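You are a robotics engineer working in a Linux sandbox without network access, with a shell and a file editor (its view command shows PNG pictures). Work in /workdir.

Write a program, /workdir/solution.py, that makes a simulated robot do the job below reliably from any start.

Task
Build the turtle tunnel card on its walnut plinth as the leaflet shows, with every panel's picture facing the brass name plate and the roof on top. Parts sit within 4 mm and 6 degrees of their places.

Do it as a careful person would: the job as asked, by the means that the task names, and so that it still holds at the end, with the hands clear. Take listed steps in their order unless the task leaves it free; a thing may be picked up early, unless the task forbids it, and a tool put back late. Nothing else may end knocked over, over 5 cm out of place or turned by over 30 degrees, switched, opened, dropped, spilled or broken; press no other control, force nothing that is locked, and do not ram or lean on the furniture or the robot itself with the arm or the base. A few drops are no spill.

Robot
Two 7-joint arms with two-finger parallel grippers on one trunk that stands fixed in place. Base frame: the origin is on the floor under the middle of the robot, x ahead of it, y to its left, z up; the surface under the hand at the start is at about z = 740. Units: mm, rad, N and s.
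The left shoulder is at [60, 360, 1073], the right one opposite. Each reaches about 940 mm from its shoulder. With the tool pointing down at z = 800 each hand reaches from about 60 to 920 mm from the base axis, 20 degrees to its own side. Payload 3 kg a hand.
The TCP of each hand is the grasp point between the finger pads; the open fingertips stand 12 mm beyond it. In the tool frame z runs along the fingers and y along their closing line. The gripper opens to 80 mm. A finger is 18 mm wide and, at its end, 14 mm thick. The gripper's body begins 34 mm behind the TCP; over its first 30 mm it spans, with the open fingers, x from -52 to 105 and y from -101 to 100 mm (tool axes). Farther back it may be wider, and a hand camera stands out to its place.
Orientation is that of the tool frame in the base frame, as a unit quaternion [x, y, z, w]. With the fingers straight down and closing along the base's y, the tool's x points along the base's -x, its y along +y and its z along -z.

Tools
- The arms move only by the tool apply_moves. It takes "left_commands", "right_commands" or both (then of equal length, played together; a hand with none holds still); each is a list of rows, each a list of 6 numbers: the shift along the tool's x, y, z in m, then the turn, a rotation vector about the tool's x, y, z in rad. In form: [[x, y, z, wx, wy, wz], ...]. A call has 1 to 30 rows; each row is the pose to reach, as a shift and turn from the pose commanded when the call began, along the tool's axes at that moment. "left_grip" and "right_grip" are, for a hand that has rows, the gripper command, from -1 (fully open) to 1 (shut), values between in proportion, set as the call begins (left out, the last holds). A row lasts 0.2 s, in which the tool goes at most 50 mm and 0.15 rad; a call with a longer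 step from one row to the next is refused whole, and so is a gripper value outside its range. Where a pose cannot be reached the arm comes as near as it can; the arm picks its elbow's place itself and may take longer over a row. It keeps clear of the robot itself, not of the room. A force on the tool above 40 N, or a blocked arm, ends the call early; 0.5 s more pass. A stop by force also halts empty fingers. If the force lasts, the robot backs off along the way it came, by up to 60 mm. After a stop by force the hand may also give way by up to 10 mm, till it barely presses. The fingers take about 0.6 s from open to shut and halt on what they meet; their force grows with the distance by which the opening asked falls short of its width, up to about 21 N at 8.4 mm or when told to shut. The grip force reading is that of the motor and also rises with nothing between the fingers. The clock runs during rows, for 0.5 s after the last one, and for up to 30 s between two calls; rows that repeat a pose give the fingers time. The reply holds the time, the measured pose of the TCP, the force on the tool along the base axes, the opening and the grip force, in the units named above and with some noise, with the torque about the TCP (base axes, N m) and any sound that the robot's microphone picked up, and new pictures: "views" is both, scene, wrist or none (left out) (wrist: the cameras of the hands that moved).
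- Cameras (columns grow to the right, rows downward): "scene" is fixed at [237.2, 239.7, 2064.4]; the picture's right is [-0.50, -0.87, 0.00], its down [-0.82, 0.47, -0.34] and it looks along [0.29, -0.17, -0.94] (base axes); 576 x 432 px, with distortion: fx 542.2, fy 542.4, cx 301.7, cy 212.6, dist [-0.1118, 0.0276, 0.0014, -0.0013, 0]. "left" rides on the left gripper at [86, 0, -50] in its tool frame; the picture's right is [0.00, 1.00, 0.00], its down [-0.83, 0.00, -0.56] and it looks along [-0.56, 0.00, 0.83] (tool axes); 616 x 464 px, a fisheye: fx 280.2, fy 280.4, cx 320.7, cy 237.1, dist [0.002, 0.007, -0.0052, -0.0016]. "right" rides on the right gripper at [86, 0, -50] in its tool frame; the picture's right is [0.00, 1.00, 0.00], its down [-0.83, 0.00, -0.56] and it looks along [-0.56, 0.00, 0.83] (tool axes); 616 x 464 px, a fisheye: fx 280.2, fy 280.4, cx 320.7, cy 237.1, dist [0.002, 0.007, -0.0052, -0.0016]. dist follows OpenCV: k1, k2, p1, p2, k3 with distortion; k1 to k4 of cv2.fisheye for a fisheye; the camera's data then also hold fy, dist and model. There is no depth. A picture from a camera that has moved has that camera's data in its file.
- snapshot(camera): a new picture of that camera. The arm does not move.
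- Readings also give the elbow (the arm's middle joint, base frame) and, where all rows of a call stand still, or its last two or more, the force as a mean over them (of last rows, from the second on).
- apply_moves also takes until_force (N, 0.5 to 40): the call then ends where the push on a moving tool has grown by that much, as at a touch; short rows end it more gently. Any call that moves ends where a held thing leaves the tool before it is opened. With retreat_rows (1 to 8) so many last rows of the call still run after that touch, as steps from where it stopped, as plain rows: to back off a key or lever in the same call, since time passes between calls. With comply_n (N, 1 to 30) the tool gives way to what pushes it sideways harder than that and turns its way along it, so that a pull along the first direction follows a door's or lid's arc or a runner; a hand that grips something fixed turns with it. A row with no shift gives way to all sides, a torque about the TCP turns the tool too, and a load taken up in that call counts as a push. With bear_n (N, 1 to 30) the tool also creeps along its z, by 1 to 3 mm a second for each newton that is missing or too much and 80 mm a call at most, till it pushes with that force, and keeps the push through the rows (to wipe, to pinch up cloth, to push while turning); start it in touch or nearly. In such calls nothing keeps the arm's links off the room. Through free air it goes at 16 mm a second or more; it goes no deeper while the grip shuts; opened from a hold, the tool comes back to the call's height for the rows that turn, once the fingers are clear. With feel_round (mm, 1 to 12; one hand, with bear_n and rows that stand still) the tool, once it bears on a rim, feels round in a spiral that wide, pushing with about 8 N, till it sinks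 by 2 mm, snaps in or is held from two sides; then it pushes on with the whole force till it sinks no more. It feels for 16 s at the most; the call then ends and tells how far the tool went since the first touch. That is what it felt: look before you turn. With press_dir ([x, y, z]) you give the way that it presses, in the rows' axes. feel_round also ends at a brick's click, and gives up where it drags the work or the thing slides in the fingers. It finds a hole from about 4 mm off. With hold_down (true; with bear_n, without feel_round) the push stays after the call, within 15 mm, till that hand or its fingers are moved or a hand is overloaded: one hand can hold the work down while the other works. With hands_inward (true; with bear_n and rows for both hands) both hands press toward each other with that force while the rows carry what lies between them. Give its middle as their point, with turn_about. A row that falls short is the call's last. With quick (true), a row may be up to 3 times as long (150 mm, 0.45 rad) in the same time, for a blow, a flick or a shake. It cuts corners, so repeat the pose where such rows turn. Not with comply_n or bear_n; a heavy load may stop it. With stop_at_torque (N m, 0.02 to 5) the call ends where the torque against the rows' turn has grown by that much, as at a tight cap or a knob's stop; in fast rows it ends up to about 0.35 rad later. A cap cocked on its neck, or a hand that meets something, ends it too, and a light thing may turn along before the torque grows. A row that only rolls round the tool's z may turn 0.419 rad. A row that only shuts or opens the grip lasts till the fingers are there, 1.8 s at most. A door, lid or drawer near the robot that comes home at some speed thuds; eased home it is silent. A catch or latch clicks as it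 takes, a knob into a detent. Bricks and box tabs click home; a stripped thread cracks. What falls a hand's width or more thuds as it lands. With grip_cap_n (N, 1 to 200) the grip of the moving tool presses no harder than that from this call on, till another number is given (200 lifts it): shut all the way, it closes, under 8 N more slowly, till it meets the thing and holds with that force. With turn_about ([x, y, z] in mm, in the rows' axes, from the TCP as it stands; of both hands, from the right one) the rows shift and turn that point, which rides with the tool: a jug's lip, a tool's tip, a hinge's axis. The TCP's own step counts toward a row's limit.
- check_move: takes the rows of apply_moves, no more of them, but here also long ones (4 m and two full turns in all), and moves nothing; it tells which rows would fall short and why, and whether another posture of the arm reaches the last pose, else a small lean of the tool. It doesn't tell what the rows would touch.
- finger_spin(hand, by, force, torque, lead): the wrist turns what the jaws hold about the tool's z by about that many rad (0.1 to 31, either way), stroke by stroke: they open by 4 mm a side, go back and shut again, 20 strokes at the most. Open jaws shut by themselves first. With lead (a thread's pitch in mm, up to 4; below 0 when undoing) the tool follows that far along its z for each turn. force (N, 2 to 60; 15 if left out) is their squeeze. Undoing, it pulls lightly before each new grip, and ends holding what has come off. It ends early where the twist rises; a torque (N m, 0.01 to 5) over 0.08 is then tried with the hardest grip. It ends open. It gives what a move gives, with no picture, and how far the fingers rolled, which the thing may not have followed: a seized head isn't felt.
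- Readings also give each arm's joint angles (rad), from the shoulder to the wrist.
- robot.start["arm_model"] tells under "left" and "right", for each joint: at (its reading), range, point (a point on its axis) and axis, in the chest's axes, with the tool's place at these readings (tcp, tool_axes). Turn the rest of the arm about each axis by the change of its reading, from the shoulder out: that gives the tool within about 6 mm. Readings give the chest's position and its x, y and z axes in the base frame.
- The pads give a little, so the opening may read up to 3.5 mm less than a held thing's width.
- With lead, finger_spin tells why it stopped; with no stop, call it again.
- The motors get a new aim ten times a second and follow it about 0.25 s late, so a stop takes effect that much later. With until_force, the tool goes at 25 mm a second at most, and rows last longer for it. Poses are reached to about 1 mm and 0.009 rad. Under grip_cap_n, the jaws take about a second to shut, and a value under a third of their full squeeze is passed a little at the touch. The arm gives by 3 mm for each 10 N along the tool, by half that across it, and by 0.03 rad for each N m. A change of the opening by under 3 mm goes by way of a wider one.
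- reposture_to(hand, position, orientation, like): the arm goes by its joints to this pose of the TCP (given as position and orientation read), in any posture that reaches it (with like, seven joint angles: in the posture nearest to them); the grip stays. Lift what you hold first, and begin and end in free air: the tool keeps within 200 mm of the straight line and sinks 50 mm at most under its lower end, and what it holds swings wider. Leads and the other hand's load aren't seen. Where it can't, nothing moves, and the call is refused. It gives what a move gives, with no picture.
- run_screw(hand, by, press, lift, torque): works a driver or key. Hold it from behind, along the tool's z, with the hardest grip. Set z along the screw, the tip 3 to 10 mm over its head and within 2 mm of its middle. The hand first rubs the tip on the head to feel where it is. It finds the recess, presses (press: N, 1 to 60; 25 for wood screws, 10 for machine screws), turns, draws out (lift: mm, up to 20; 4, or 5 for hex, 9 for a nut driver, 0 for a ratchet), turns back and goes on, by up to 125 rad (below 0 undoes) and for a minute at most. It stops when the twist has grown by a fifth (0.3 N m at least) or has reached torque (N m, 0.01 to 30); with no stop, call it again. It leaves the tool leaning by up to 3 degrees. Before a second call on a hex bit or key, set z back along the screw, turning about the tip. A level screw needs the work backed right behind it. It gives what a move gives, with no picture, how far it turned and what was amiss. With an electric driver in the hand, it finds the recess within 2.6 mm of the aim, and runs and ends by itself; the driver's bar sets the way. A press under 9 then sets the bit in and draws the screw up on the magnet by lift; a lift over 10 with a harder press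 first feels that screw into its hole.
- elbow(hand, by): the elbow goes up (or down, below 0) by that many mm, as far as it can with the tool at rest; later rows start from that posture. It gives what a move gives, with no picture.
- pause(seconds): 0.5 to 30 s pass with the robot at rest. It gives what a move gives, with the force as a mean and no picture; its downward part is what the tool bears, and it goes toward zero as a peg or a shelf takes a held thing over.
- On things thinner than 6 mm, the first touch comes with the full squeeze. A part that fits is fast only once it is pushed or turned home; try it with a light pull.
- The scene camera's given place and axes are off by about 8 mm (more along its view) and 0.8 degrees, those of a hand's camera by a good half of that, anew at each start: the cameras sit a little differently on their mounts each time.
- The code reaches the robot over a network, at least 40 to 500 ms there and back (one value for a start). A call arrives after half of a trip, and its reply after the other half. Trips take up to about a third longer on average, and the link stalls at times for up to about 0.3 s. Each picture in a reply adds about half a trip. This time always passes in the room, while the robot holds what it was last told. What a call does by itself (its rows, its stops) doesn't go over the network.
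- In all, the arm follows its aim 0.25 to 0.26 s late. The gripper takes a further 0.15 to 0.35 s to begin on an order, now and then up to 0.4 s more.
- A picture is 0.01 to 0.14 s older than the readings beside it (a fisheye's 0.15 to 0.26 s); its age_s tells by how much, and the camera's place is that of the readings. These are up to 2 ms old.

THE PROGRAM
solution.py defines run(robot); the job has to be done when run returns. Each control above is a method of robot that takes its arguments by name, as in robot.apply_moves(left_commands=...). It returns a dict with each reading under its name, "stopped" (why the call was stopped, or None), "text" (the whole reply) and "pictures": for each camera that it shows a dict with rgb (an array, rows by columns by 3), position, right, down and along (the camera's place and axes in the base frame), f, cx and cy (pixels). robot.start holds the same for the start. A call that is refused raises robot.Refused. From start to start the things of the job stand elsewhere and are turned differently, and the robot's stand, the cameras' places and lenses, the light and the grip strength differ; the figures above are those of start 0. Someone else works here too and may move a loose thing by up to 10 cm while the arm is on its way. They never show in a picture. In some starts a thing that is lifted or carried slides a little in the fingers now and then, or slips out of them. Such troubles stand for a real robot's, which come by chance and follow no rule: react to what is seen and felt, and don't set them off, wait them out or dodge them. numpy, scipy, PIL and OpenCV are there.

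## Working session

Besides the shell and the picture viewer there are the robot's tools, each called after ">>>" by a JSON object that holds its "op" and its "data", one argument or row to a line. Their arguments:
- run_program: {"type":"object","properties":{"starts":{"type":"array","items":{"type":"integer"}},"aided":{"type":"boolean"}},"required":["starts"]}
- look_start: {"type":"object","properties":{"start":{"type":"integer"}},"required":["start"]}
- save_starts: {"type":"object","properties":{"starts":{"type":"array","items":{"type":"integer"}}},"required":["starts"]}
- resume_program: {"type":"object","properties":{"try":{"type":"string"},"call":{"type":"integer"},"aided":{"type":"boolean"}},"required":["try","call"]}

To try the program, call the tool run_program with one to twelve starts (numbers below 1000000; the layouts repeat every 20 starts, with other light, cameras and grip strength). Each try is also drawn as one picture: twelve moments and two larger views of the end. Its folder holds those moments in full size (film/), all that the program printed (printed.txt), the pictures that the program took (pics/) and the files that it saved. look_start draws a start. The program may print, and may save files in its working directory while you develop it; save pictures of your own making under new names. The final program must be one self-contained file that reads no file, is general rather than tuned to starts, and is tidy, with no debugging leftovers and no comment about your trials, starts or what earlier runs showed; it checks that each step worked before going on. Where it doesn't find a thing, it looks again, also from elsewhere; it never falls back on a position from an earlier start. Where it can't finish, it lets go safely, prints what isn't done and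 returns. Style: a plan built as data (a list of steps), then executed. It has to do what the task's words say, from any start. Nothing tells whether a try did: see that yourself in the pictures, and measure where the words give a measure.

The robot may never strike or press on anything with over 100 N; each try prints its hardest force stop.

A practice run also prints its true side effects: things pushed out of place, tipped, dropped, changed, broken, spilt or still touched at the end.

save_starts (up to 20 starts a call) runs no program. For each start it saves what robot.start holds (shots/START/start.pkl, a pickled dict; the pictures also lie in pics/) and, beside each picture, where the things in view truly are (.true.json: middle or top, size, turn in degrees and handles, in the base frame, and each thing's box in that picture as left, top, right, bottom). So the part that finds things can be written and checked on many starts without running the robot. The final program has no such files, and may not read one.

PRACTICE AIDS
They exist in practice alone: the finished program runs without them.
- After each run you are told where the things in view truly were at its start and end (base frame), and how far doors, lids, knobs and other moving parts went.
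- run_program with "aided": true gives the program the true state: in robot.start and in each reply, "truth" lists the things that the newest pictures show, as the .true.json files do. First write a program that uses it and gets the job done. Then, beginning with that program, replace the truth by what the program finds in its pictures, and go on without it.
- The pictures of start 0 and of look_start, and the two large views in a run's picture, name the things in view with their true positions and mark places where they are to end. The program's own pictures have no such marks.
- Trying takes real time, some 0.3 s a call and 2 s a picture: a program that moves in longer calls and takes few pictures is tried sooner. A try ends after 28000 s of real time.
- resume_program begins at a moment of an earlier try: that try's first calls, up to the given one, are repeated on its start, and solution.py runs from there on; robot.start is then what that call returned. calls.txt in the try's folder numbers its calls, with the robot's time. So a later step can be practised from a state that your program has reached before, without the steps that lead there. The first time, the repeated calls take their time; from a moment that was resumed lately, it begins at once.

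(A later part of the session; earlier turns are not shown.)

```bash
cd /workdir; cat src/*.py > solution.py; rm -rf dev/src_v8; cp -r src dev/src_v8; python3 -c "import solution; print('ok')"; awk 'length>120' solution.py | wc -l; python3 -m pyflakes solution.py 2>&1 | head; sed -n 1,520p solution.py
```

```text
ok
0
python3.13: No module named pyflakes
"""Builds the turtle tunnel card: two walls, five picture panels and the roof.

Poses are 4x4 matrices in the base frame, lengths are mm. In the frame of every
part x points to the back of the finished card, y to its left and z up.
"""
from collections import Counter
from dataclasses import dataclass
from functools import cache
from itertools import product

import cv2
import numpy as np
from scipy.spatial.transform import Rotation


# ------------------------------------------------------------------ geometry

def shift(x=0.0, y=0.0, z=0.0):
    pose = np.eye(4)
    pose[:3, 3] = x, y, z
    return pose


def turn(axis, degrees):
    pose = np.eye(4)
    pose[:3, :3] = Rotation.from_euler(axis, degrees, degrees=True).as_matrix()
    return pose


def from_vector(vector):
    """Pose from a shift (mm) and a rotation vector (rad)."""
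    pose = shift(*vector[:3])
    pose[:3, :3] = Rotation.from_rotvec(vector[3:]).as_matrix()
    return pose


def pose_from(position, axes):
    pose = shift(*position)
    pose[:3, :3] = Rotation.from_matrix(np.array(axes).T).as_matrix()
    return pose


def to_vector(pose):
    return np.r_[pose[:3, 3], Rotation.from_matrix(pose[:3, :3]).as_rotvec()]


def inverse(pose):
    return np.linalg.inv(pose)


def transform(pose, points):
    return np.asarray(points) @ pose[:3, :3].T + pose[:3, 3]


def between(start, end, share):
    return start @ from_vector(share * to_vector(inverse(start) @ end))


def gap(first, second):
    """Distance (mm) and angle (degrees) between two poses."""
    vector = to_vector(inverse(first) @ second)
    return np.linalg.norm(vector[:3]), np.degrees(np.linalg.norm(vector[3:]))


def heading(pose):
    return np.degrees(np.arctan2(pose[1, 0], pose[0, 0]))


def at_height(pose, z):
    return shift(z=z - pose[2, 3]) @ pose


def span(limit, step):
    """Evenly spaced values from -limit to limit."""
    return np.linspace(-limit, limit, 2 * int(round(limit / step)) + 1)


def lowest(pose, boxes):
    """Height of the lowest corner of boxes at this pose."""
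    return transform(pose, [corner for box in boxes for corner in product(*box.T)])[:, 2].min()


def encloses(boxes, points, margin):
    """Tells whether any of the points is within margin of one of the boxes."""
    return any(np.all((points > low - margin) & (points < high + margin), axis=1).any() for low, high in boxes)


def crosses_box(origin, points, low, high):
    """Tells for each point whether the line from origin to it runs through the box."""
    direction = points - origin
    direction = np.where(np.abs(direction) < 1e-9, 1e-9, direction)
    first, second = (low - origin) / direction, (high - origin) / direction
    enter = np.minimum(first, second).max(axis=1)
    leave = np.maximum(first, second).min(axis=1)
    return (enter < leave) & (enter < 1) & (leave > 0)


# ------------------------------------------------------------------ the parts of the kit

TABLE_Z = 740.0
BOARD_THICKNESS = 11.0
BOARD_LENGTH = 620.0
PLINTH_HEIGHT = 23.0
SLOT_Y = 56.55
WALL_HEIGHT = 82.0
TAB_HEIGHT = 11.0
TAB_Y = SLOT_Y + 3.0
TENON_DEPTH = 15.0
TENON_WIDTH = 60.0
GROOVE_PITCH = 18.0
PANEL_WIDTH = 110.0
PANEL_HEIGHT = 80.0
HOLDER_LENGTH = 88.0
HOLDER_HEIGHT = 12.0
ROOF_THICKNESS = 6.0
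ROOF_HEIGHT = 27.0
AXES = np.eye(3)
NO_FACE = np.zeros(3)


class Shape:
    """Solid boxes, and sample points along the edges that show in a picture.

    A sample holds its place, the edge's direction, a direction across the edge,
    whether that side is brighter (1), darker (-1) or either (0), and the normals
    of two faces: it shows where just one of them is turned to the camera.
    A pair is two points, one on the part's own colour and one just off it.
    """

    def __init__(self):
        self.boxes = []
        self.samples = np.empty((0, 16))
        self.pairs = np.empty((0, 2, 3))

    @property
    def centre(self):
        return self.boxes[0].mean(axis=0)

    def pair(self, on, off):
        """Adds a pair and its mirror image in y."""
        pair = np.array([on, off], float)
        self.pairs = np.concatenate([self.pairs, [pair, pair * (1, -1, 1)]])

    def line(self, start, end, across, brighter, face, other_face):
        start, end = np.array(start, float), np.array(end, float)
        length = np.linalg.norm(end - start)
        count = max(1, int(length / 3))
        margin = min(1.5 / length, 0.35)
        shares = margin + (1 - 2 * margin) * (np.arange(count) + 0.5) / count
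        rest = np.r_[(end - start) / length, across, face, other_face, brighter]
        rows = np.c_[start + np.outer(shares, end - start), np.tile(rest, (count, 1))]
        self.samples = np.vstack([self.samples, rows])
        return self

    def box(self, low, high, brighter=0, without=()):
        """A solid box and its outline, leaving out the edges of the faces (axis, side) given."""
        corners = np.array([low, high], float)
        self.boxes.append(corners)
        for along, i, j in product(range(3), (0, 1), (0, 1)):
            u, v = (along + 1) % 3, (along + 2) % 3
            if (u, i) in without or (v, j) in without:
                continue
            ends = corners.copy()
            ends[:, u], ends[:, v] = corners[i, u], corners[j, v]
            faces = AXES[u] * (2 * i - 1), AXES[v] * (2 * j - 1)
            self.line(*ends, -faces[0] - faces[1], brighter, *faces)
        return self

    def add(self, other, pose):
        """Takes in the boxes and edges of another shape, which stands square to this one."""
        places = transform(pose, other.samples[:, :3])
        directions = (other.samples[:, 3:15].reshape(-1, 3) @ pose[:3, :3].T).reshape(-1, 12)
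        self.samples = np.vstack([self.samples, np.c_[places, directions, other.samples[:, 15]]])
        self.boxes += [np.sort(transform(pose, box), axis=0) for box in other.boxes]

    def patch(self, centre, half_x, half_y, brighter):
        """A rectangle on an upper face that is brighter or darker than that face."""
        for side in (-1, 1):
            for a, b in ((AXES[0] * half_x, AXES[1] * half_y), (AXES[1] * half_y, AXES[0] * half_x)):
                middle = np.array(centre) + side * a
                self.line(middle - b, middle + b, -side * a / np.linalg.norm(a), brighter, AXES[2], NO_FACE)
        return self


def board_shape():
    """The board under the kit, in the frame of the plinth as it first stands."""
    return Shape().box((-135, -BOARD_LENGTH / 2, -100), (115, BOARD_LENGTH / 2, -PLINTH_HEIGHT))


def plinth_shape():
    shape = Shape().box((-67.7, -75, -PLINTH_HEIGHT), (52.9, 75, 0), -1, without=[(2, 0)])
    shape.patch((-57.9, 0, 1.2), 6, 35, 1)
    for side in (-1, 1):
        shape.patch((0, side * SLOT_Y, 0), 30.3, 6.3, -1)
    for x in (-22, 0, 22):
        shape.pair((x, SLOT_Y - 12, 0), (x, SLOT_Y, 0))
        shape.pair((x, SLOT_Y + 12, 0), (x, SLOT_Y, 0))
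        shape.pair((2 * x - 8, 69, 0), (2 * x - 8, 85, 0))
        shape.pair((46, 35 + x, 0), (61, 35 + x, 0))
    for y in (6, 17, 28):
        shape.pair((-45, y, 0), (-58, y, 0))
    shape.pair((-58, 44, 0), (-58, 29, 0))
    for end in (-1, 1):
        shape.pair((end * 37, SLOT_Y, 0), (end * 24, SLOT_Y, 0))
    return shape


def wall_shape():
    """The origin is under the wall's body, and the grooves face its -y."""
    shape = Shape().box((-47.8, -6, 0), (47.8, 6, WALL_HEIGHT))
    shape.box((-15, 0, WALL_HEIGHT), (15, 6, WALL_HEIGHT + TAB_HEIGHT - 1), without=[(2, 0), (2, 1)])
    shape.boxes.append(np.array([(-TENON_WIDTH / 2, -6, -TENON_DEPTH), (TENON_WIDTH / 2, 6, 0)]))
    for groove, side in product(range(-2, 3), (-1, 1)):
        x = groove * GROOVE_PITCH
        across = -side * AXES[0]
        shape.line((x + side * 1.3, -6, 8), (x + side * 1.3, -6, WALL_HEIGHT - 6), across, -1, -AXES[1], NO_FACE)
        shape.line((x + side * 2.35, -6, WALL_HEIGHT), (x + side * 2.35, 0, WALL_HEIGHT), across, -1, AXES[2], NO_FACE)
    pairs = [((x + 5, -6, z), (x, -6, z)) for x in GROOVE_PITCH * np.arange(-2, 3) for z in (25, 65)]
    pairs += [((x, y, WALL_HEIGHT), (x, 3.3 * y, WALL_HEIGHT)) for x in (-43, -27, 27, 43) for y in (-3, 3)]
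    pairs += [((end * 44, y, z), (end * 52, y, z)) for end in (-1, 1)
              for y, z in ((3, 82), (-6, 50), (-6, 20), (0, 68), (0, 35), (0, 8))]
    pairs += [((x, 0, WALL_HEIGHT - 5), (x, 0, WALL_HEIGHT + 8)) for x in (-42, -28, 28, 42)]
    pairs += [((end * x, 0, z), (end * 39, 0, -9)) for end in (-1, 1) for x, z in ((24, -9), (39, 6))]
    pairs += [((x, 0, -9), (x, 0, -23)) for x in (-20, 20)]
    shape.pairs = np.array(pairs, float)
    return shape


def panel_shape(hidden_foot):
    """The origin is under the panel, and the picture faces its -x. So much of its foot's middle does not show."""
    shape = Shape().box((-1, -PANEL_WIDTH / 2, 0), (1, PANEL_WIDTH / 2, PANEL_HEIGHT))
    shape.samples = shape.samples[(shape.samples[:, 2] > 0) | (np.abs(shape.samples[:, 1]) >= hidden_foot / 2)]
    for z in range(10, 76, 9):
        shape.pair((-1, 51.5, z), (0, 59, z))
    for y in range(7, 52, 11):
        shape.pair((-1, y, 77), (0, y, 86))
    for y in np.arange(49, hidden_foot / 2, -11):
        shape.pair((-1, y, 5), (-1, y, -6))
    return shape


def marks_at(*spots):
    """Pairs for spots (y, z) where a panel lacks its colour, though it has it half a turn round its middle."""
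    return np.array([[(0, -y, PANEL_HEIGHT - z), (0, y, z)] for y, z in spots], float)


def roof_shape():
    shape = Shape().box((-50, -72, 0), (50, 72, ROOF_THICKNESS), -1)
    shape.boxes.append(np.array([(-7, -25, ROOF_THICKNESS), (7, 25, ROOF_HEIGHT)]))
    for side in (-1, 1):
        shape.patch((0, side * TAB_Y, ROOF_THICKNESS), 15.8, 3.9, -1)
        for y in (10, 35, 60):
            shape.pair((side * 43, y, ROOF_THICKNESS), (side * 58, y, 0))
        for x in (14, 40):
            shape.pair((side * x, 67, ROOF_THICKNESS), (side * x, 80, 0))
    return shape


# ------------------------------------------------------------------ seeing

FISHEYE_RIM = 295.0
LEAST_EDGE, BURNT_OUT = 3, 247     # in grey levels
HAND_OUTLINE = np.array([(-35, -101, -260), (35, 101, -33)], float)


def finger_boxes(opening):
    """Boxes in the tool frame that hold the fingers."""
    inner = opening / 2
    boxes = np.array([[(-10, inner - 1, -7), (10, inner + 15, 13)], [(-12, inner + 5, -34), (12, inner + 26, -5)]])
    return [*boxes, *np.sort(boxes * (1, -1, 1), axis=1)]


class View:
    """One picture from a hand's camera, with the hands that stood in its way."""

    def __init__(self, picture, hand, solids):
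        self.picture, self.hand, self.solids = picture, hand, solids
        self.given = pose_from(picture["position"], [picture["right"], picture["down"], picture["along"]])
        self.image = cv2.GaussianBlur(picture["rgb"].astype(np.float32), (0, 0), 0.6)
        self.mount_error = np.eye(4)    # what the hand's calibration leaves over for this picture

    @property
    def camera(self):
        return shift(*-self.hand.camera_offset) @ self.given @ self.hand.mount_error @ self.mount_error

    def pixels(self, points):
        """Pixels of points that are given in the camera's frame."""
        picture = self.picture
        x, y, z = points[..., 0], points[..., 1], points[..., 2]
        k = [float(value) for value in picture["dist"]]
        radius = np.hypot(x, y) + 1e-6
        angle = np.minimum(np.arctan2(radius, z), 1.3)
        a = angle * angle
        scale = angle * (1 + a * (k[0] + a * (k[1] + a * (k[2] + a * k[3])))) / radius
        return np.stack([picture["cx"] + picture["f"] * x * scale, picture["cy"] + picture["fy"] * y * scale], axis=-1)

    def project(self, points):
        return self.pixels(transform(inverse(self.camera), points))

    def colours_at(self, points):
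        return cv2.remap(self.image, self.project(points)[None].astype(np.float32), None, cv2.INTER_LINEAR)[0]

    def is_burnt_out(self, points):
        return self.colours_at(points).min(axis=1) > BURNT_OUT

    def within(self, pixels):
        height, width = self.image.shape[:2]
        u, v = pixels[..., 0], pixels[..., 1]
        inside = (u > 4) & (v > 4) & (u < width - 5) & (v < height - 5)
        return inside & (np.hypot(u - self.picture["cx"], v - self.picture["cy"]) < FISHEYE_RIM)

    def sees(self, points, things):
        """Tells which points lie in the picture with no hand or thing before them."""
        seen = self.within(self.project(points))
        solids = self.solids + [(thing.pose, thing.shape.boxes) for thing in things if thing.pose is not None]
        for pose, boxes in solids:
            back = inverse(pose)
            origin, local = transform(back, self.camera[:3, 3]), transform(back, points)
            for low, high in boxes:
                seen &= ~crosses_box(origin, local, low + 0.2, high - 0.2)
        return seen

    def edge_samples(self, thing, things):
        samples = thing.shape.samples
        sight = transform(inverse(thing.pose), self.camera[:3, 3]) - samples[:, :3]
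        facing = [(sight * samples[:, k:k + 3]).sum(axis=1) > 0 for k in (9, 12)]
        samples = samples[facing[0] != facing[1]]
        return samples[self.sees(transform(thing.pose, samples[:, :3]), things)]

    def find_edges(self, pose, samples, radius):
        """Looks across each sample for its edge: (found, offset in pixels, normal in the picture)."""
        place = self.project(transform(pose, samples[:, :3]))
        along = self.project(transform(pose, samples[:, :3] + 0.5 * samples[:, 3:6])) - place
        across = self.project(transform(pose, samples[:, :3] + 0.5 * samples[:, 6:9])) - place
        along /= np.linalg.norm(along, axis=1, keepdims=True) + 1e-9
        normal = along[:, ::-1] * (-1, 1)
        normal *= np.where((across * normal).sum(axis=1) < 0, -1, 1)[:, None]
        steps = np.arange(-radius - 1, radius + 1.01, 0.25)
        profile = 0
        for side in (-1, 0, 1):
            spots = ((place + side * along)[:, None] + steps[:, None] * normal[:, None]).astype(np.float32)
            profile = profile + cv2.remap(self.image, spots, None, cv2.INTER_CUBIC) / 3
        slope, steps = profile[:, 4:] - profile[:, :-4], steps[2:-2]
        strength = np.sqrt((slope ** 2).mean(axis=2))
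        strength[slope.sum(axis=2) * samples[:, 15:] < 0] = 0
        middle = strength[:, 1:-1]
        peaks = (middle >= strength[:, :-2]) & (middle > strength[:, 2:]) & (middle > LEAST_EDGE)
        merit = peaks * np.sqrt(middle) * np.exp(-0.5 * (steps[1:-1] / radius) ** 2)
        best, rows = merit.argmax(axis=1) + 1, np.arange(len(samples))
        before, top, after = (strength[rows, best + k] for k in (-1, 0, 1))
        offset = steps[best] + 0.125 * (before - after) / np.minimum(before - 2 * top + after, -1e-6)
        return peaks.any(axis=1), offset, normal


def freedom(x, y, z, roll, pitch, yaw):
    """How far a pose may be off along (mm) and about (degrees) its own axes."""
    return np.r_[x, y, z, np.radians([roll, pitch, yaw])]


UNKNOWN_MOUNT = freedom(5, 5, 8, 0.8, 0.8, 0.8)
KNOWN_MOUNT = freedom(0.7, 0.7, 1, 0.2, 0.2, 0.2)
PROBES = [from_vector(1e-4 * row) for row in np.eye(6)]
WIDE = (12, 10, 8, 6, 4, 3, 2, 2)
NARROW = (5, 4, 3, 2, 2)


def fit(unknown, views, things, radii, hands=()):
    """Moves things till their edges match the pictures.

    unknown maps each thing to its freedom, and things are all that may hide them. The cameras of
    the hands given are calibrated along with them; with none, each picture gives way a little.
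    """
    mounts = dict.fromkeys(hands, UNKNOWN_MOUNT) or dict.fromkeys(views, KNOWN_MOUNT)
    for view in views:
        view.mount_error = np.eye(4)
    owners = [*unknown, *mounts]
    firsts = [thing.pose for thing in unknown] + [owner.mount_error for owner in mounts]
    stiffness = 1 / np.concatenate([*unknown.values(), *mounts.values()]) ** 2
    state = np.zeros(6 * len(owners))
    for radius in radii:
        slopes, offsets = [np.zeros((0, len(state)))], [np.zeros(0)]
        for view, thing in product(views, unknown):
            samples = view.edge_samples(thing, things)
            if not len(samples):
                continue
            found, offset, normal = view.find_edges(thing.pose, samples, radius)
            points, normal = samples[found, :3], normal[found]
            relative = inverse(view.camera) @ thing.pose
            varied = {thing: [relative @ probe for probe in PROBES],
                      view.hand if hands else view: [inverse(probe) @ relative for probe in PROBES]}
            place = view.pixels(transform(relative, points))
            slope = np.zeros((len(points), len(state)))
            for owner, poses in varied.items():
                for k, pose in enumerate(poses):
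                    moved = view.pixels(transform(pose, points)) - place
                    slope[:, 6 * owners.index(owner) + k] = (moved * normal).sum(axis=1) / 1e-4
            slopes.append(slope)
            offsets.append(offset[found])
        slope, offset = np.vstack(slopes), np.concatenate(offsets)
        step = np.zeros_like(state)
        for scale in np.geomspace(radius, radius / 5, 10):
            weight = 1 / (1 + ((offset - slope @ step) / scale) ** 2) ** 2 / scale
            normal_matrix = slope.T @ (slope * weight[:, None]) + np.diag(stiffness)
            step = np.linalg.solve(normal_matrix, slope.T @ (weight * offset) - stiffness * state)
        state += step
        for owner, first, vector in zip(owners, firsts, state.reshape(-1, 6)):
            setattr(owner, "pose" if owner in unknown else "mount_error", first @ from_vector(vector))


def support(thing, views, things):
    """Share of the thing's visible edge samples that the pictures bear out, save where they are burnt out."""
    hits = total = 0
    for view in views:
        samples = view.edge_samples(thing, things)
        if len(samples):
            found, offset, _ = view.find_edges(thing.pose, samples, 2)
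            legible = ~view.is_burnt_out(transform(thing.pose, samples[:, :3]))
            hits += np.count_nonzero(legible & found & (np.abs(offset) < 1))
            total += np.count_nonzero(legible)
    return hits / max(total, 30)


# ------------------------------------------------------------------ searching by colour

def likeness(tones, colour):
    """How like the colour the tones (logarithms of red, green and blue) are, from 0 to 1."""
    difference = tones - np.log(np.array(colour, np.float32))
    brightness = difference.mean(axis=-1)
    tint = ((difference - brightness[..., None]) ** 2).sum(axis=-1)
    return np.exp(-0.5 * (tint / 0.2 ** 2 + (brightness / 0.5) ** 2))


def resemblance(thing, views, poses, pairs):
    """For each pose, how well the thing's colour ends in the pictures where the pairs say that it does."""
    points = pairs.reshape(-1, 3).astype(np.float32)
    total = np.zeros(len(poses))
    for view in views:
        tones = np.log(cv2.GaussianBlur(view.image, (0, 0), 0.7) + 4)
        colours = np.minimum(np.multiply(thing.colours, view.hand.exposure), 255)
        alike = np.array([likeness(tones, colour).ravel() for colour in colours])
        tones = tones.reshape(-1, 3)
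        for first in range(0, len(poses), 20000):
            relative = (inverse(view.camera) @ poses[first:first + 20000]).astype(np.float32)
            pixels = view.pixels(points @ relative[:, :3, :3].transpose(0, 2, 1) + relative[:, None, :3, 3])
            inside = view.within(pixels)
            index = np.where(inside, np.rint(pixels) @ np.float32([1, view.image.shape[1]]), 0).astype(int)
            on, off = index[:, 0::2], index[:, 1::2]
            contrast = np.minimum(np.abs(tones[on] - tones[off]) @ np.float32([1.2, 1.2, 1.2]), 1)
            from_behind = ((relative[:, :3, 0] * relative[:, :3, 3]).sum(axis=1, keepdims=True) < 0).astype(int)
            merit = alike[from_behind, on] * contrast * (inside[:, 0::2] & inside[:, 1::2])
            total[first:first + 20000] += merit.mean(axis=1)
    return total / len(views)


def spread_poses(centre, reach_x, reach_y, step, orientations):
    """Every orientation at every point of a level grid about the centre."""
    x, y = np.meshgrid(span(reach_x, step), span(reach_y, step))
    poses = np.repeat((centre @ np.array(orientations))[:, None], x.size, axis=1)
    poses[:, :, :3, 3] += np.outer(x, centre[:3, 0]) + np.outer(y, centre[:3, 1])
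    return poses.reshape(-1, 4, 4)


def likeliest(thing, views, poses, count):
    """The few distinct poses that resemble the pictures most."""
    pairs = thing.shape.pairs
    for stride, keep in ((7, 30000), (3, 3000)):
        if len(poses) > keep:
            poses = poses[np.argsort(-resemblance(thing, views, poses, pairs[::stride]))[:keep]]
    merits = resemblance(thing, views, poses, pairs)
    chosen = []
    for index in np.argsort(-merits)[:500]:
        if all(np.any(np.greater(gap(poses[index], pose), (8, 12))) for pose in chosen):
            chosen.append(poses[index])
            if len(chosen) == count:
                break
    return chosen


def colour_match(thing, views, things):
    """The resemblance of the thing as it stands, counting only what the cameras can see of it."""
    on, off = transform(thing.pose, thing.shape.pairs).swapaxes(0, 1)
    others = [each for each in things if each is not thing]
    total = count = 0
    for view in views:
        apart = np.linalg.norm(view.project(on) - view.project(off), axis=1) > 3
        pairs = thing.shape.pairs[apart & view.sees(on, others) & ~(view.is_burnt_out(on) & view.is_burnt_out(off))]
        if len(pairs):
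            total += len(pairs) * resemblance(thing, [view], thing.pose[None], pairs)[0]
            count += len(pairs)
    return total / max(count, 6)


def heart_votes(pose, hearts, view, things):
    """How well the picture agrees (above 0) that a panel's red hearts show from its front and not from behind."""
    spots = transform(pose, np.concatenate([hearts, np.multiply(hearts, (1, 1.17, 1))]))
    tones = np.log(view.colours_at(spots) + 4)
    on, beside = np.split(tones[:, 0] - tones[:, 1], 2)
    votes = np.where(on - beside > 0.14, -1, 1) * np.logical_and(*np.split(view.sees(spots, things), 2))
    sight = view.camera[:3, 3] - spots.mean(axis=0)
    from_behind = pose[:3, 0] @ sight / np.linalg.norm(sight)
    return from_behind * abs(from_behind) * votes.sum()


def settle(thing, guesses, loose, views, things, radii=WIDE):
    """Fits the thing from the best of the guesses. Returns how well the pictures bear that out."""
    def fit_from(guess):
        thing.pose = guess
        fit({thing: loose}, views, things, radii)
        return support(thing, views, things)

    def merit(guess):
        return fit_from(guess) * np.sqrt(resemblance(thing, views, thing.pose[None], thing.shape.pairs)[0] + 0.01)

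    return fit_from(max(guesses, key=merit) if len(guesses) > 1 else guesses[0])


# ------------------------------------------------------------------ moving

DOWN = turn("y", 180)
CAMERA_PLACE = np.array([86.0, 0.0, -50.0])
```

>>> {"op": "run_program", "data": {
  "starts": [127,128,129,130,131,132]
}}

```text
start 127: the program ran to its end; ended at 557 s after 291 calls; force stops 0; side effects: none; picture: runs/081_start127/film.png
truly, at the start (base frame, mm): grooved side wall middle [672.0, 154.0, 805.0], turned -90.0 degrees; grooved side wall middle [672.0, -94.0, 805.0], turned 90.0 degrees; cream window panel middle [720.0, -202.0, 791.0], turned -90.0 degrees; pink coral panel middle [539.0, 262.0, 791.0], turned -90.0 degrees; green turtle panel middle [720.0, 262.0, 791.0], turned -90.0 degrees; teal wave panel middle [650.0, -202.0, 791.0], turned -90.0 degrees; blue bubble panel middle [630.0, 262.0, 791.0], turned -90.0 degrees; walnut roof middle [480.0, -145.0, 762.0], turned -121.0 degrees; walnut plinth middle [629.0, 30.0, 763.0], turned -90.0 degrees; tunnel card board middle [627.0, 30.0, 752.0], turned -90.0 degrees; tunnel card leaflet middle [892.0, 30.0, 873.0], turned -90.0 degrees
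truly, at the end (base frame, mm): grooved side wall middle [639.0, 87.0, 813.0], turned -90.0 degrees; grooved side wall middle [639.0, -26.0, 813.0], turned 90.0 degrees; cream window panel middle [603.0, 32.0, 815.0], turned -90.0 degrees; pink coral panel middle [621.0, 30.0, 815.0], turned -90.0 degrees; green turtle panel middle [639.0, 31.0, 815.0], turned -90.0 degrees; teal wave panel middle [657.0, 31.0, 815.0], turned -90.0 degrees; walnut roof middle [639.0, 31.0, 871.0], turned -90.0 degrees
roof: the fingers did not get hold of the part.

start 128: the program ran to its end; ended at 422 s after 255 calls; force stops 0; side effects: none; picture: runs/081_start128/film.png
truly, at the start (base frame, mm): grooved side wall middle [722.0, 154.0, 805.0], turned -90.0 degrees; grooved side wall middle [722.0, -94.0, 805.0], turned 90.0 degrees; cream window panel middle [770.0, -202.0, 791.0], turned -90.0 degrees; pink coral panel middle [589.0, 262.0, 791.0], turned -90.0 degrees; green turtle panel middle [770.0, 262.0, 791.0], turned -90.0 degrees; teal wave panel middle [700.0, -202.0, 791.0], turned -90.0 degrees; blue bubble panel middle [680.0, 262.0, 791.0], turned -90.0 degrees; walnut roof middle [536.0, -164.0, 763.0], turned 136.0 degrees; walnut plinth middle [679.0, 30.0, 763.0], turned -90.0 degrees; tunnel card board middle [677.0, 30.0, 752.0], turned -90.0 degrees
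truly, at the end (base frame, mm): grooved side wall middle [687.0, 87.0, 813.0], turned -90.0 degrees; grooved side wall middle [687.0, -26.0, 813.0], turned 90.0 degrees; cream window panel middle [652.0, 30.0, 815.0], turned -90.0 degrees; pink coral panel middle [670.0, 30.0, 815.0], turned -90.0 degrees; green turtle panel middle [687.0, 32.0, 815.0], turned -90.0 degrees; teal wave panel middle [705.0, 31.0, 815.0], turned -90.0 degrees; walnut roof middle [687.0, 31.0, 870.0], turned 90.0 degrees

start 129: the program ran to its end; ended at 481 s after 262 calls; force stops 0; side effects: none; picture: runs/081_start129/film.png
truly, at the start (base frame, mm): grooved side wall middle [672.0, 154.0, 805.0], turned -90.0 degrees; grooved side wall middle [672.0, -94.0, 805.0], turned 90.0 degrees; cream window panel middle [719.0, -202.0, 791.0], turned -90.0 degrees; pink coral panel middle [540.0, 262.0, 791.0], turned -90.0 degrees; green turtle panel middle [720.0, 262.0, 791.0], turned -90.0 degrees; teal wave panel middle [650.0, -202.0, 791.0], turned -90.0 degrees; blue bubble panel middle [630.0, 262.0, 791.0], turned -90.0 degrees; walnut roof middle [522.0, -241.0, 764.0], turned -171.0 degrees; walnut plinth middle [629.0, 30.0, 763.0], turned -90.0 degrees; tunnel card board middle [627.0, 30.0, 752.0], turned -90.0 degrees; tunnel card leaflet middle [892.0, 30.0, 873.0], turned -90.0 degrees
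truly, at the end (base frame, mm): grooved side wall middle [638.0, 87.0, 813.0], turned -90.0 degrees; grooved side wall middle [638.0, -26.0, 813.0], turned 90.0 degrees; cream window panel middle [602.0, 30.0, 815.0], turned -90.0 degrees; pink coral panel middle [620.0, 30.0, 815.0], turned -90.0 degrees; green turtle panel middle [638.0, 30.0, 815.0], turned -90.0 degrees; teal wave panel middle [656.0, 31.0, 815.0], turned -90.0 degrees; walnut roof middle [637.0, 30.0, 870.0], turned -90.0 degrees

start 130: the program ran to its end; ended at 620 s after 382 calls; force stops 0; side effects: none; picture: runs/081_start130/film.png
truly, at the start (base frame, mm): grooved side wall middle [672.0, 154.0, 805.0], turned -90.0 degrees; grooved side wall middle [672.0, -94.0, 805.0], turned 90.0 degrees; cream window panel middle [720.0, -202.0, 791.0], turned -90.0 degrees; pink coral panel middle [539.0, 262.0, 791.0], turned -90.0 degrees; green turtle panel middle [720.0, 262.0, 791.0], turned -90.0 degrees; teal wave panel middle [650.0, -202.0, 791.0], turned -90.0 degrees; blue bubble panel middle [630.0, 262.0, 791.0], turned -90.0 degrees; walnut roof middle [519.0, -245.0, 764.0], turned 38.0 degrees; walnut plinth middle [629.0, 30.0, 763.0], turned -90.0 degrees; tunnel card board middle [627.0, 30.0, 752.0], turned -90.0 degrees; tunnel card leaflet middle [892.0, 30.0, 873.0], turned -90.0 degrees
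truly, at the end (base frame, mm): grooved side wall middle [640.0, 87.0, 813.0], turned -90.0 degrees; grooved side wall middle [640.0, -26.0, 813.0], turned 90.0 degrees; cream window panel middle [604.0, 29.0, 815.0], turned -90.0 degrees; pink coral panel middle [622.0, 31.0, 815.0], turned -90.0 degrees; green turtle panel middle [640.0, 30.0, 815.0], turned -90.0 degrees; teal wave panel middle [658.0, 30.0, 815.0], turned -90.0 degrees; walnut roof middle [641.0, 30.0, 871.0], turned 90.0 degrees
pink coral panel: a move was stopped: stopped in row 15 (left hand): the held thing left the tool; the commanded pose is now the measured one.
pink coral panel: the left hand fell short of its aim.
cream window panel: the part does not show in its place.

start 131: the program ran to its end; ended at 508 s after 257 calls; force stops 0; side effects: none; picture: runs/081_start131/film.png
truly, at the start (base frame, mm): grooved side wall middle [672.0, 154.0, 805.0], turned -90.0 degrees; grooved side wall middle [672.0, -94.0, 805.0], turned 90.0 degrees; cream window panel middle [719.0, -202.0, 791.0], turned -90.0 degrees; pink coral panel middle [540.0, 262.0, 791.0], turned -90.0 degrees; green turtle panel middle [720.0, 262.0, 791.0], turned -90.0 degrees; teal wave panel middle [650.0, -202.0, 791.0], turned -90.0 degrees; blue bubble panel middle [630.0, 262.0, 791.0], turned -90.0 degrees; walnut roof middle [527.0, -217.0, 764.0], turned -14.0 degrees; walnut plinth middle [629.0, 30.0, 763.0], turned -90.0 degrees; tunnel card board middle [627.0, 30.0, 752.0], turned -90.0 degrees; tunnel card leaflet middle [892.0, 30.0, 873.0], turned -90.0 degrees
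truly, at the end (base frame, mm): grooved side wall middle [637.0, 86.0, 813.0], turned -90.0 degrees; grooved side wall middle [637.0, -27.0, 813.0], turned 90.0 degrees; cream window panel middle [601.0, 28.0, 815.0], turned -90.0 degrees; pink coral panel middle [619.0, 29.0, 815.0], turned -90.0 degrees; green turtle panel middle [638.0, 29.0, 815.0], turned -90.0 degrees; teal wave panel middle [656.0, 29.0, 815.0], turned -90.0 degrees; walnut roof middle [637.0, 29.0, 870.0], turned -90.0 degrees

start 132: the program ran to its end; ended at 388 s after 257 calls; force stops 0; side effects: none; picture: runs/081_start132/film.png
truly, at the start (base frame, mm): grooved side wall middle [672.0, 154.0, 805.0], turned -90.0 degrees; grooved side wall middle [672.0, -94.0, 805.0], turned 90.0 degrees; cream window panel middle [720.0, -202.0, 791.0], turned -90.0 degrees; pink coral panel middle [539.0, 262.0, 791.0], turned -90.0 degrees; green turtle panel middle [720.0, 262.0, 791.0], turned -90.0 degrees; teal wave panel middle [650.0, -202.0, 791.0], turned -90.0 degrees; blue bubble panel middle [630.0, 262.0, 791.0], turned -90.0 degrees; walnut roof middle [483.0, -250.0, 762.0], turned 18.0 degrees; walnut plinth middle [629.0, 30.0, 763.0], turned -90.0 degrees; tunnel card board middle [627.0, 30.0, 752.0], turned -90.0 degrees; tunnel card leaflet middle [892.0, 30.0, 873.0], turned -90.0 degrees
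truly, at the end (base frame, mm): grooved side wall middle [637.0, 87.0, 813.0], turned -90.0 degrees; grooved side wall middle [637.0, -26.0, 813.0], turned 90.0 degrees; cream window panel middle [601.0, 30.0, 815.0], turned -90.0 degrees; pink coral panel middle [620.0, 31.0, 815.0], turned -90.0 degrees; green turtle panel middle [637.0, 31.0, 815.0], turned -90.0 degrees; teal wave panel middle [656.0, 30.0, 815.0], turned -90.0 degrees; walnut roof middle [637.0, 30.0, 870.0], turned 90.0 degrees
```

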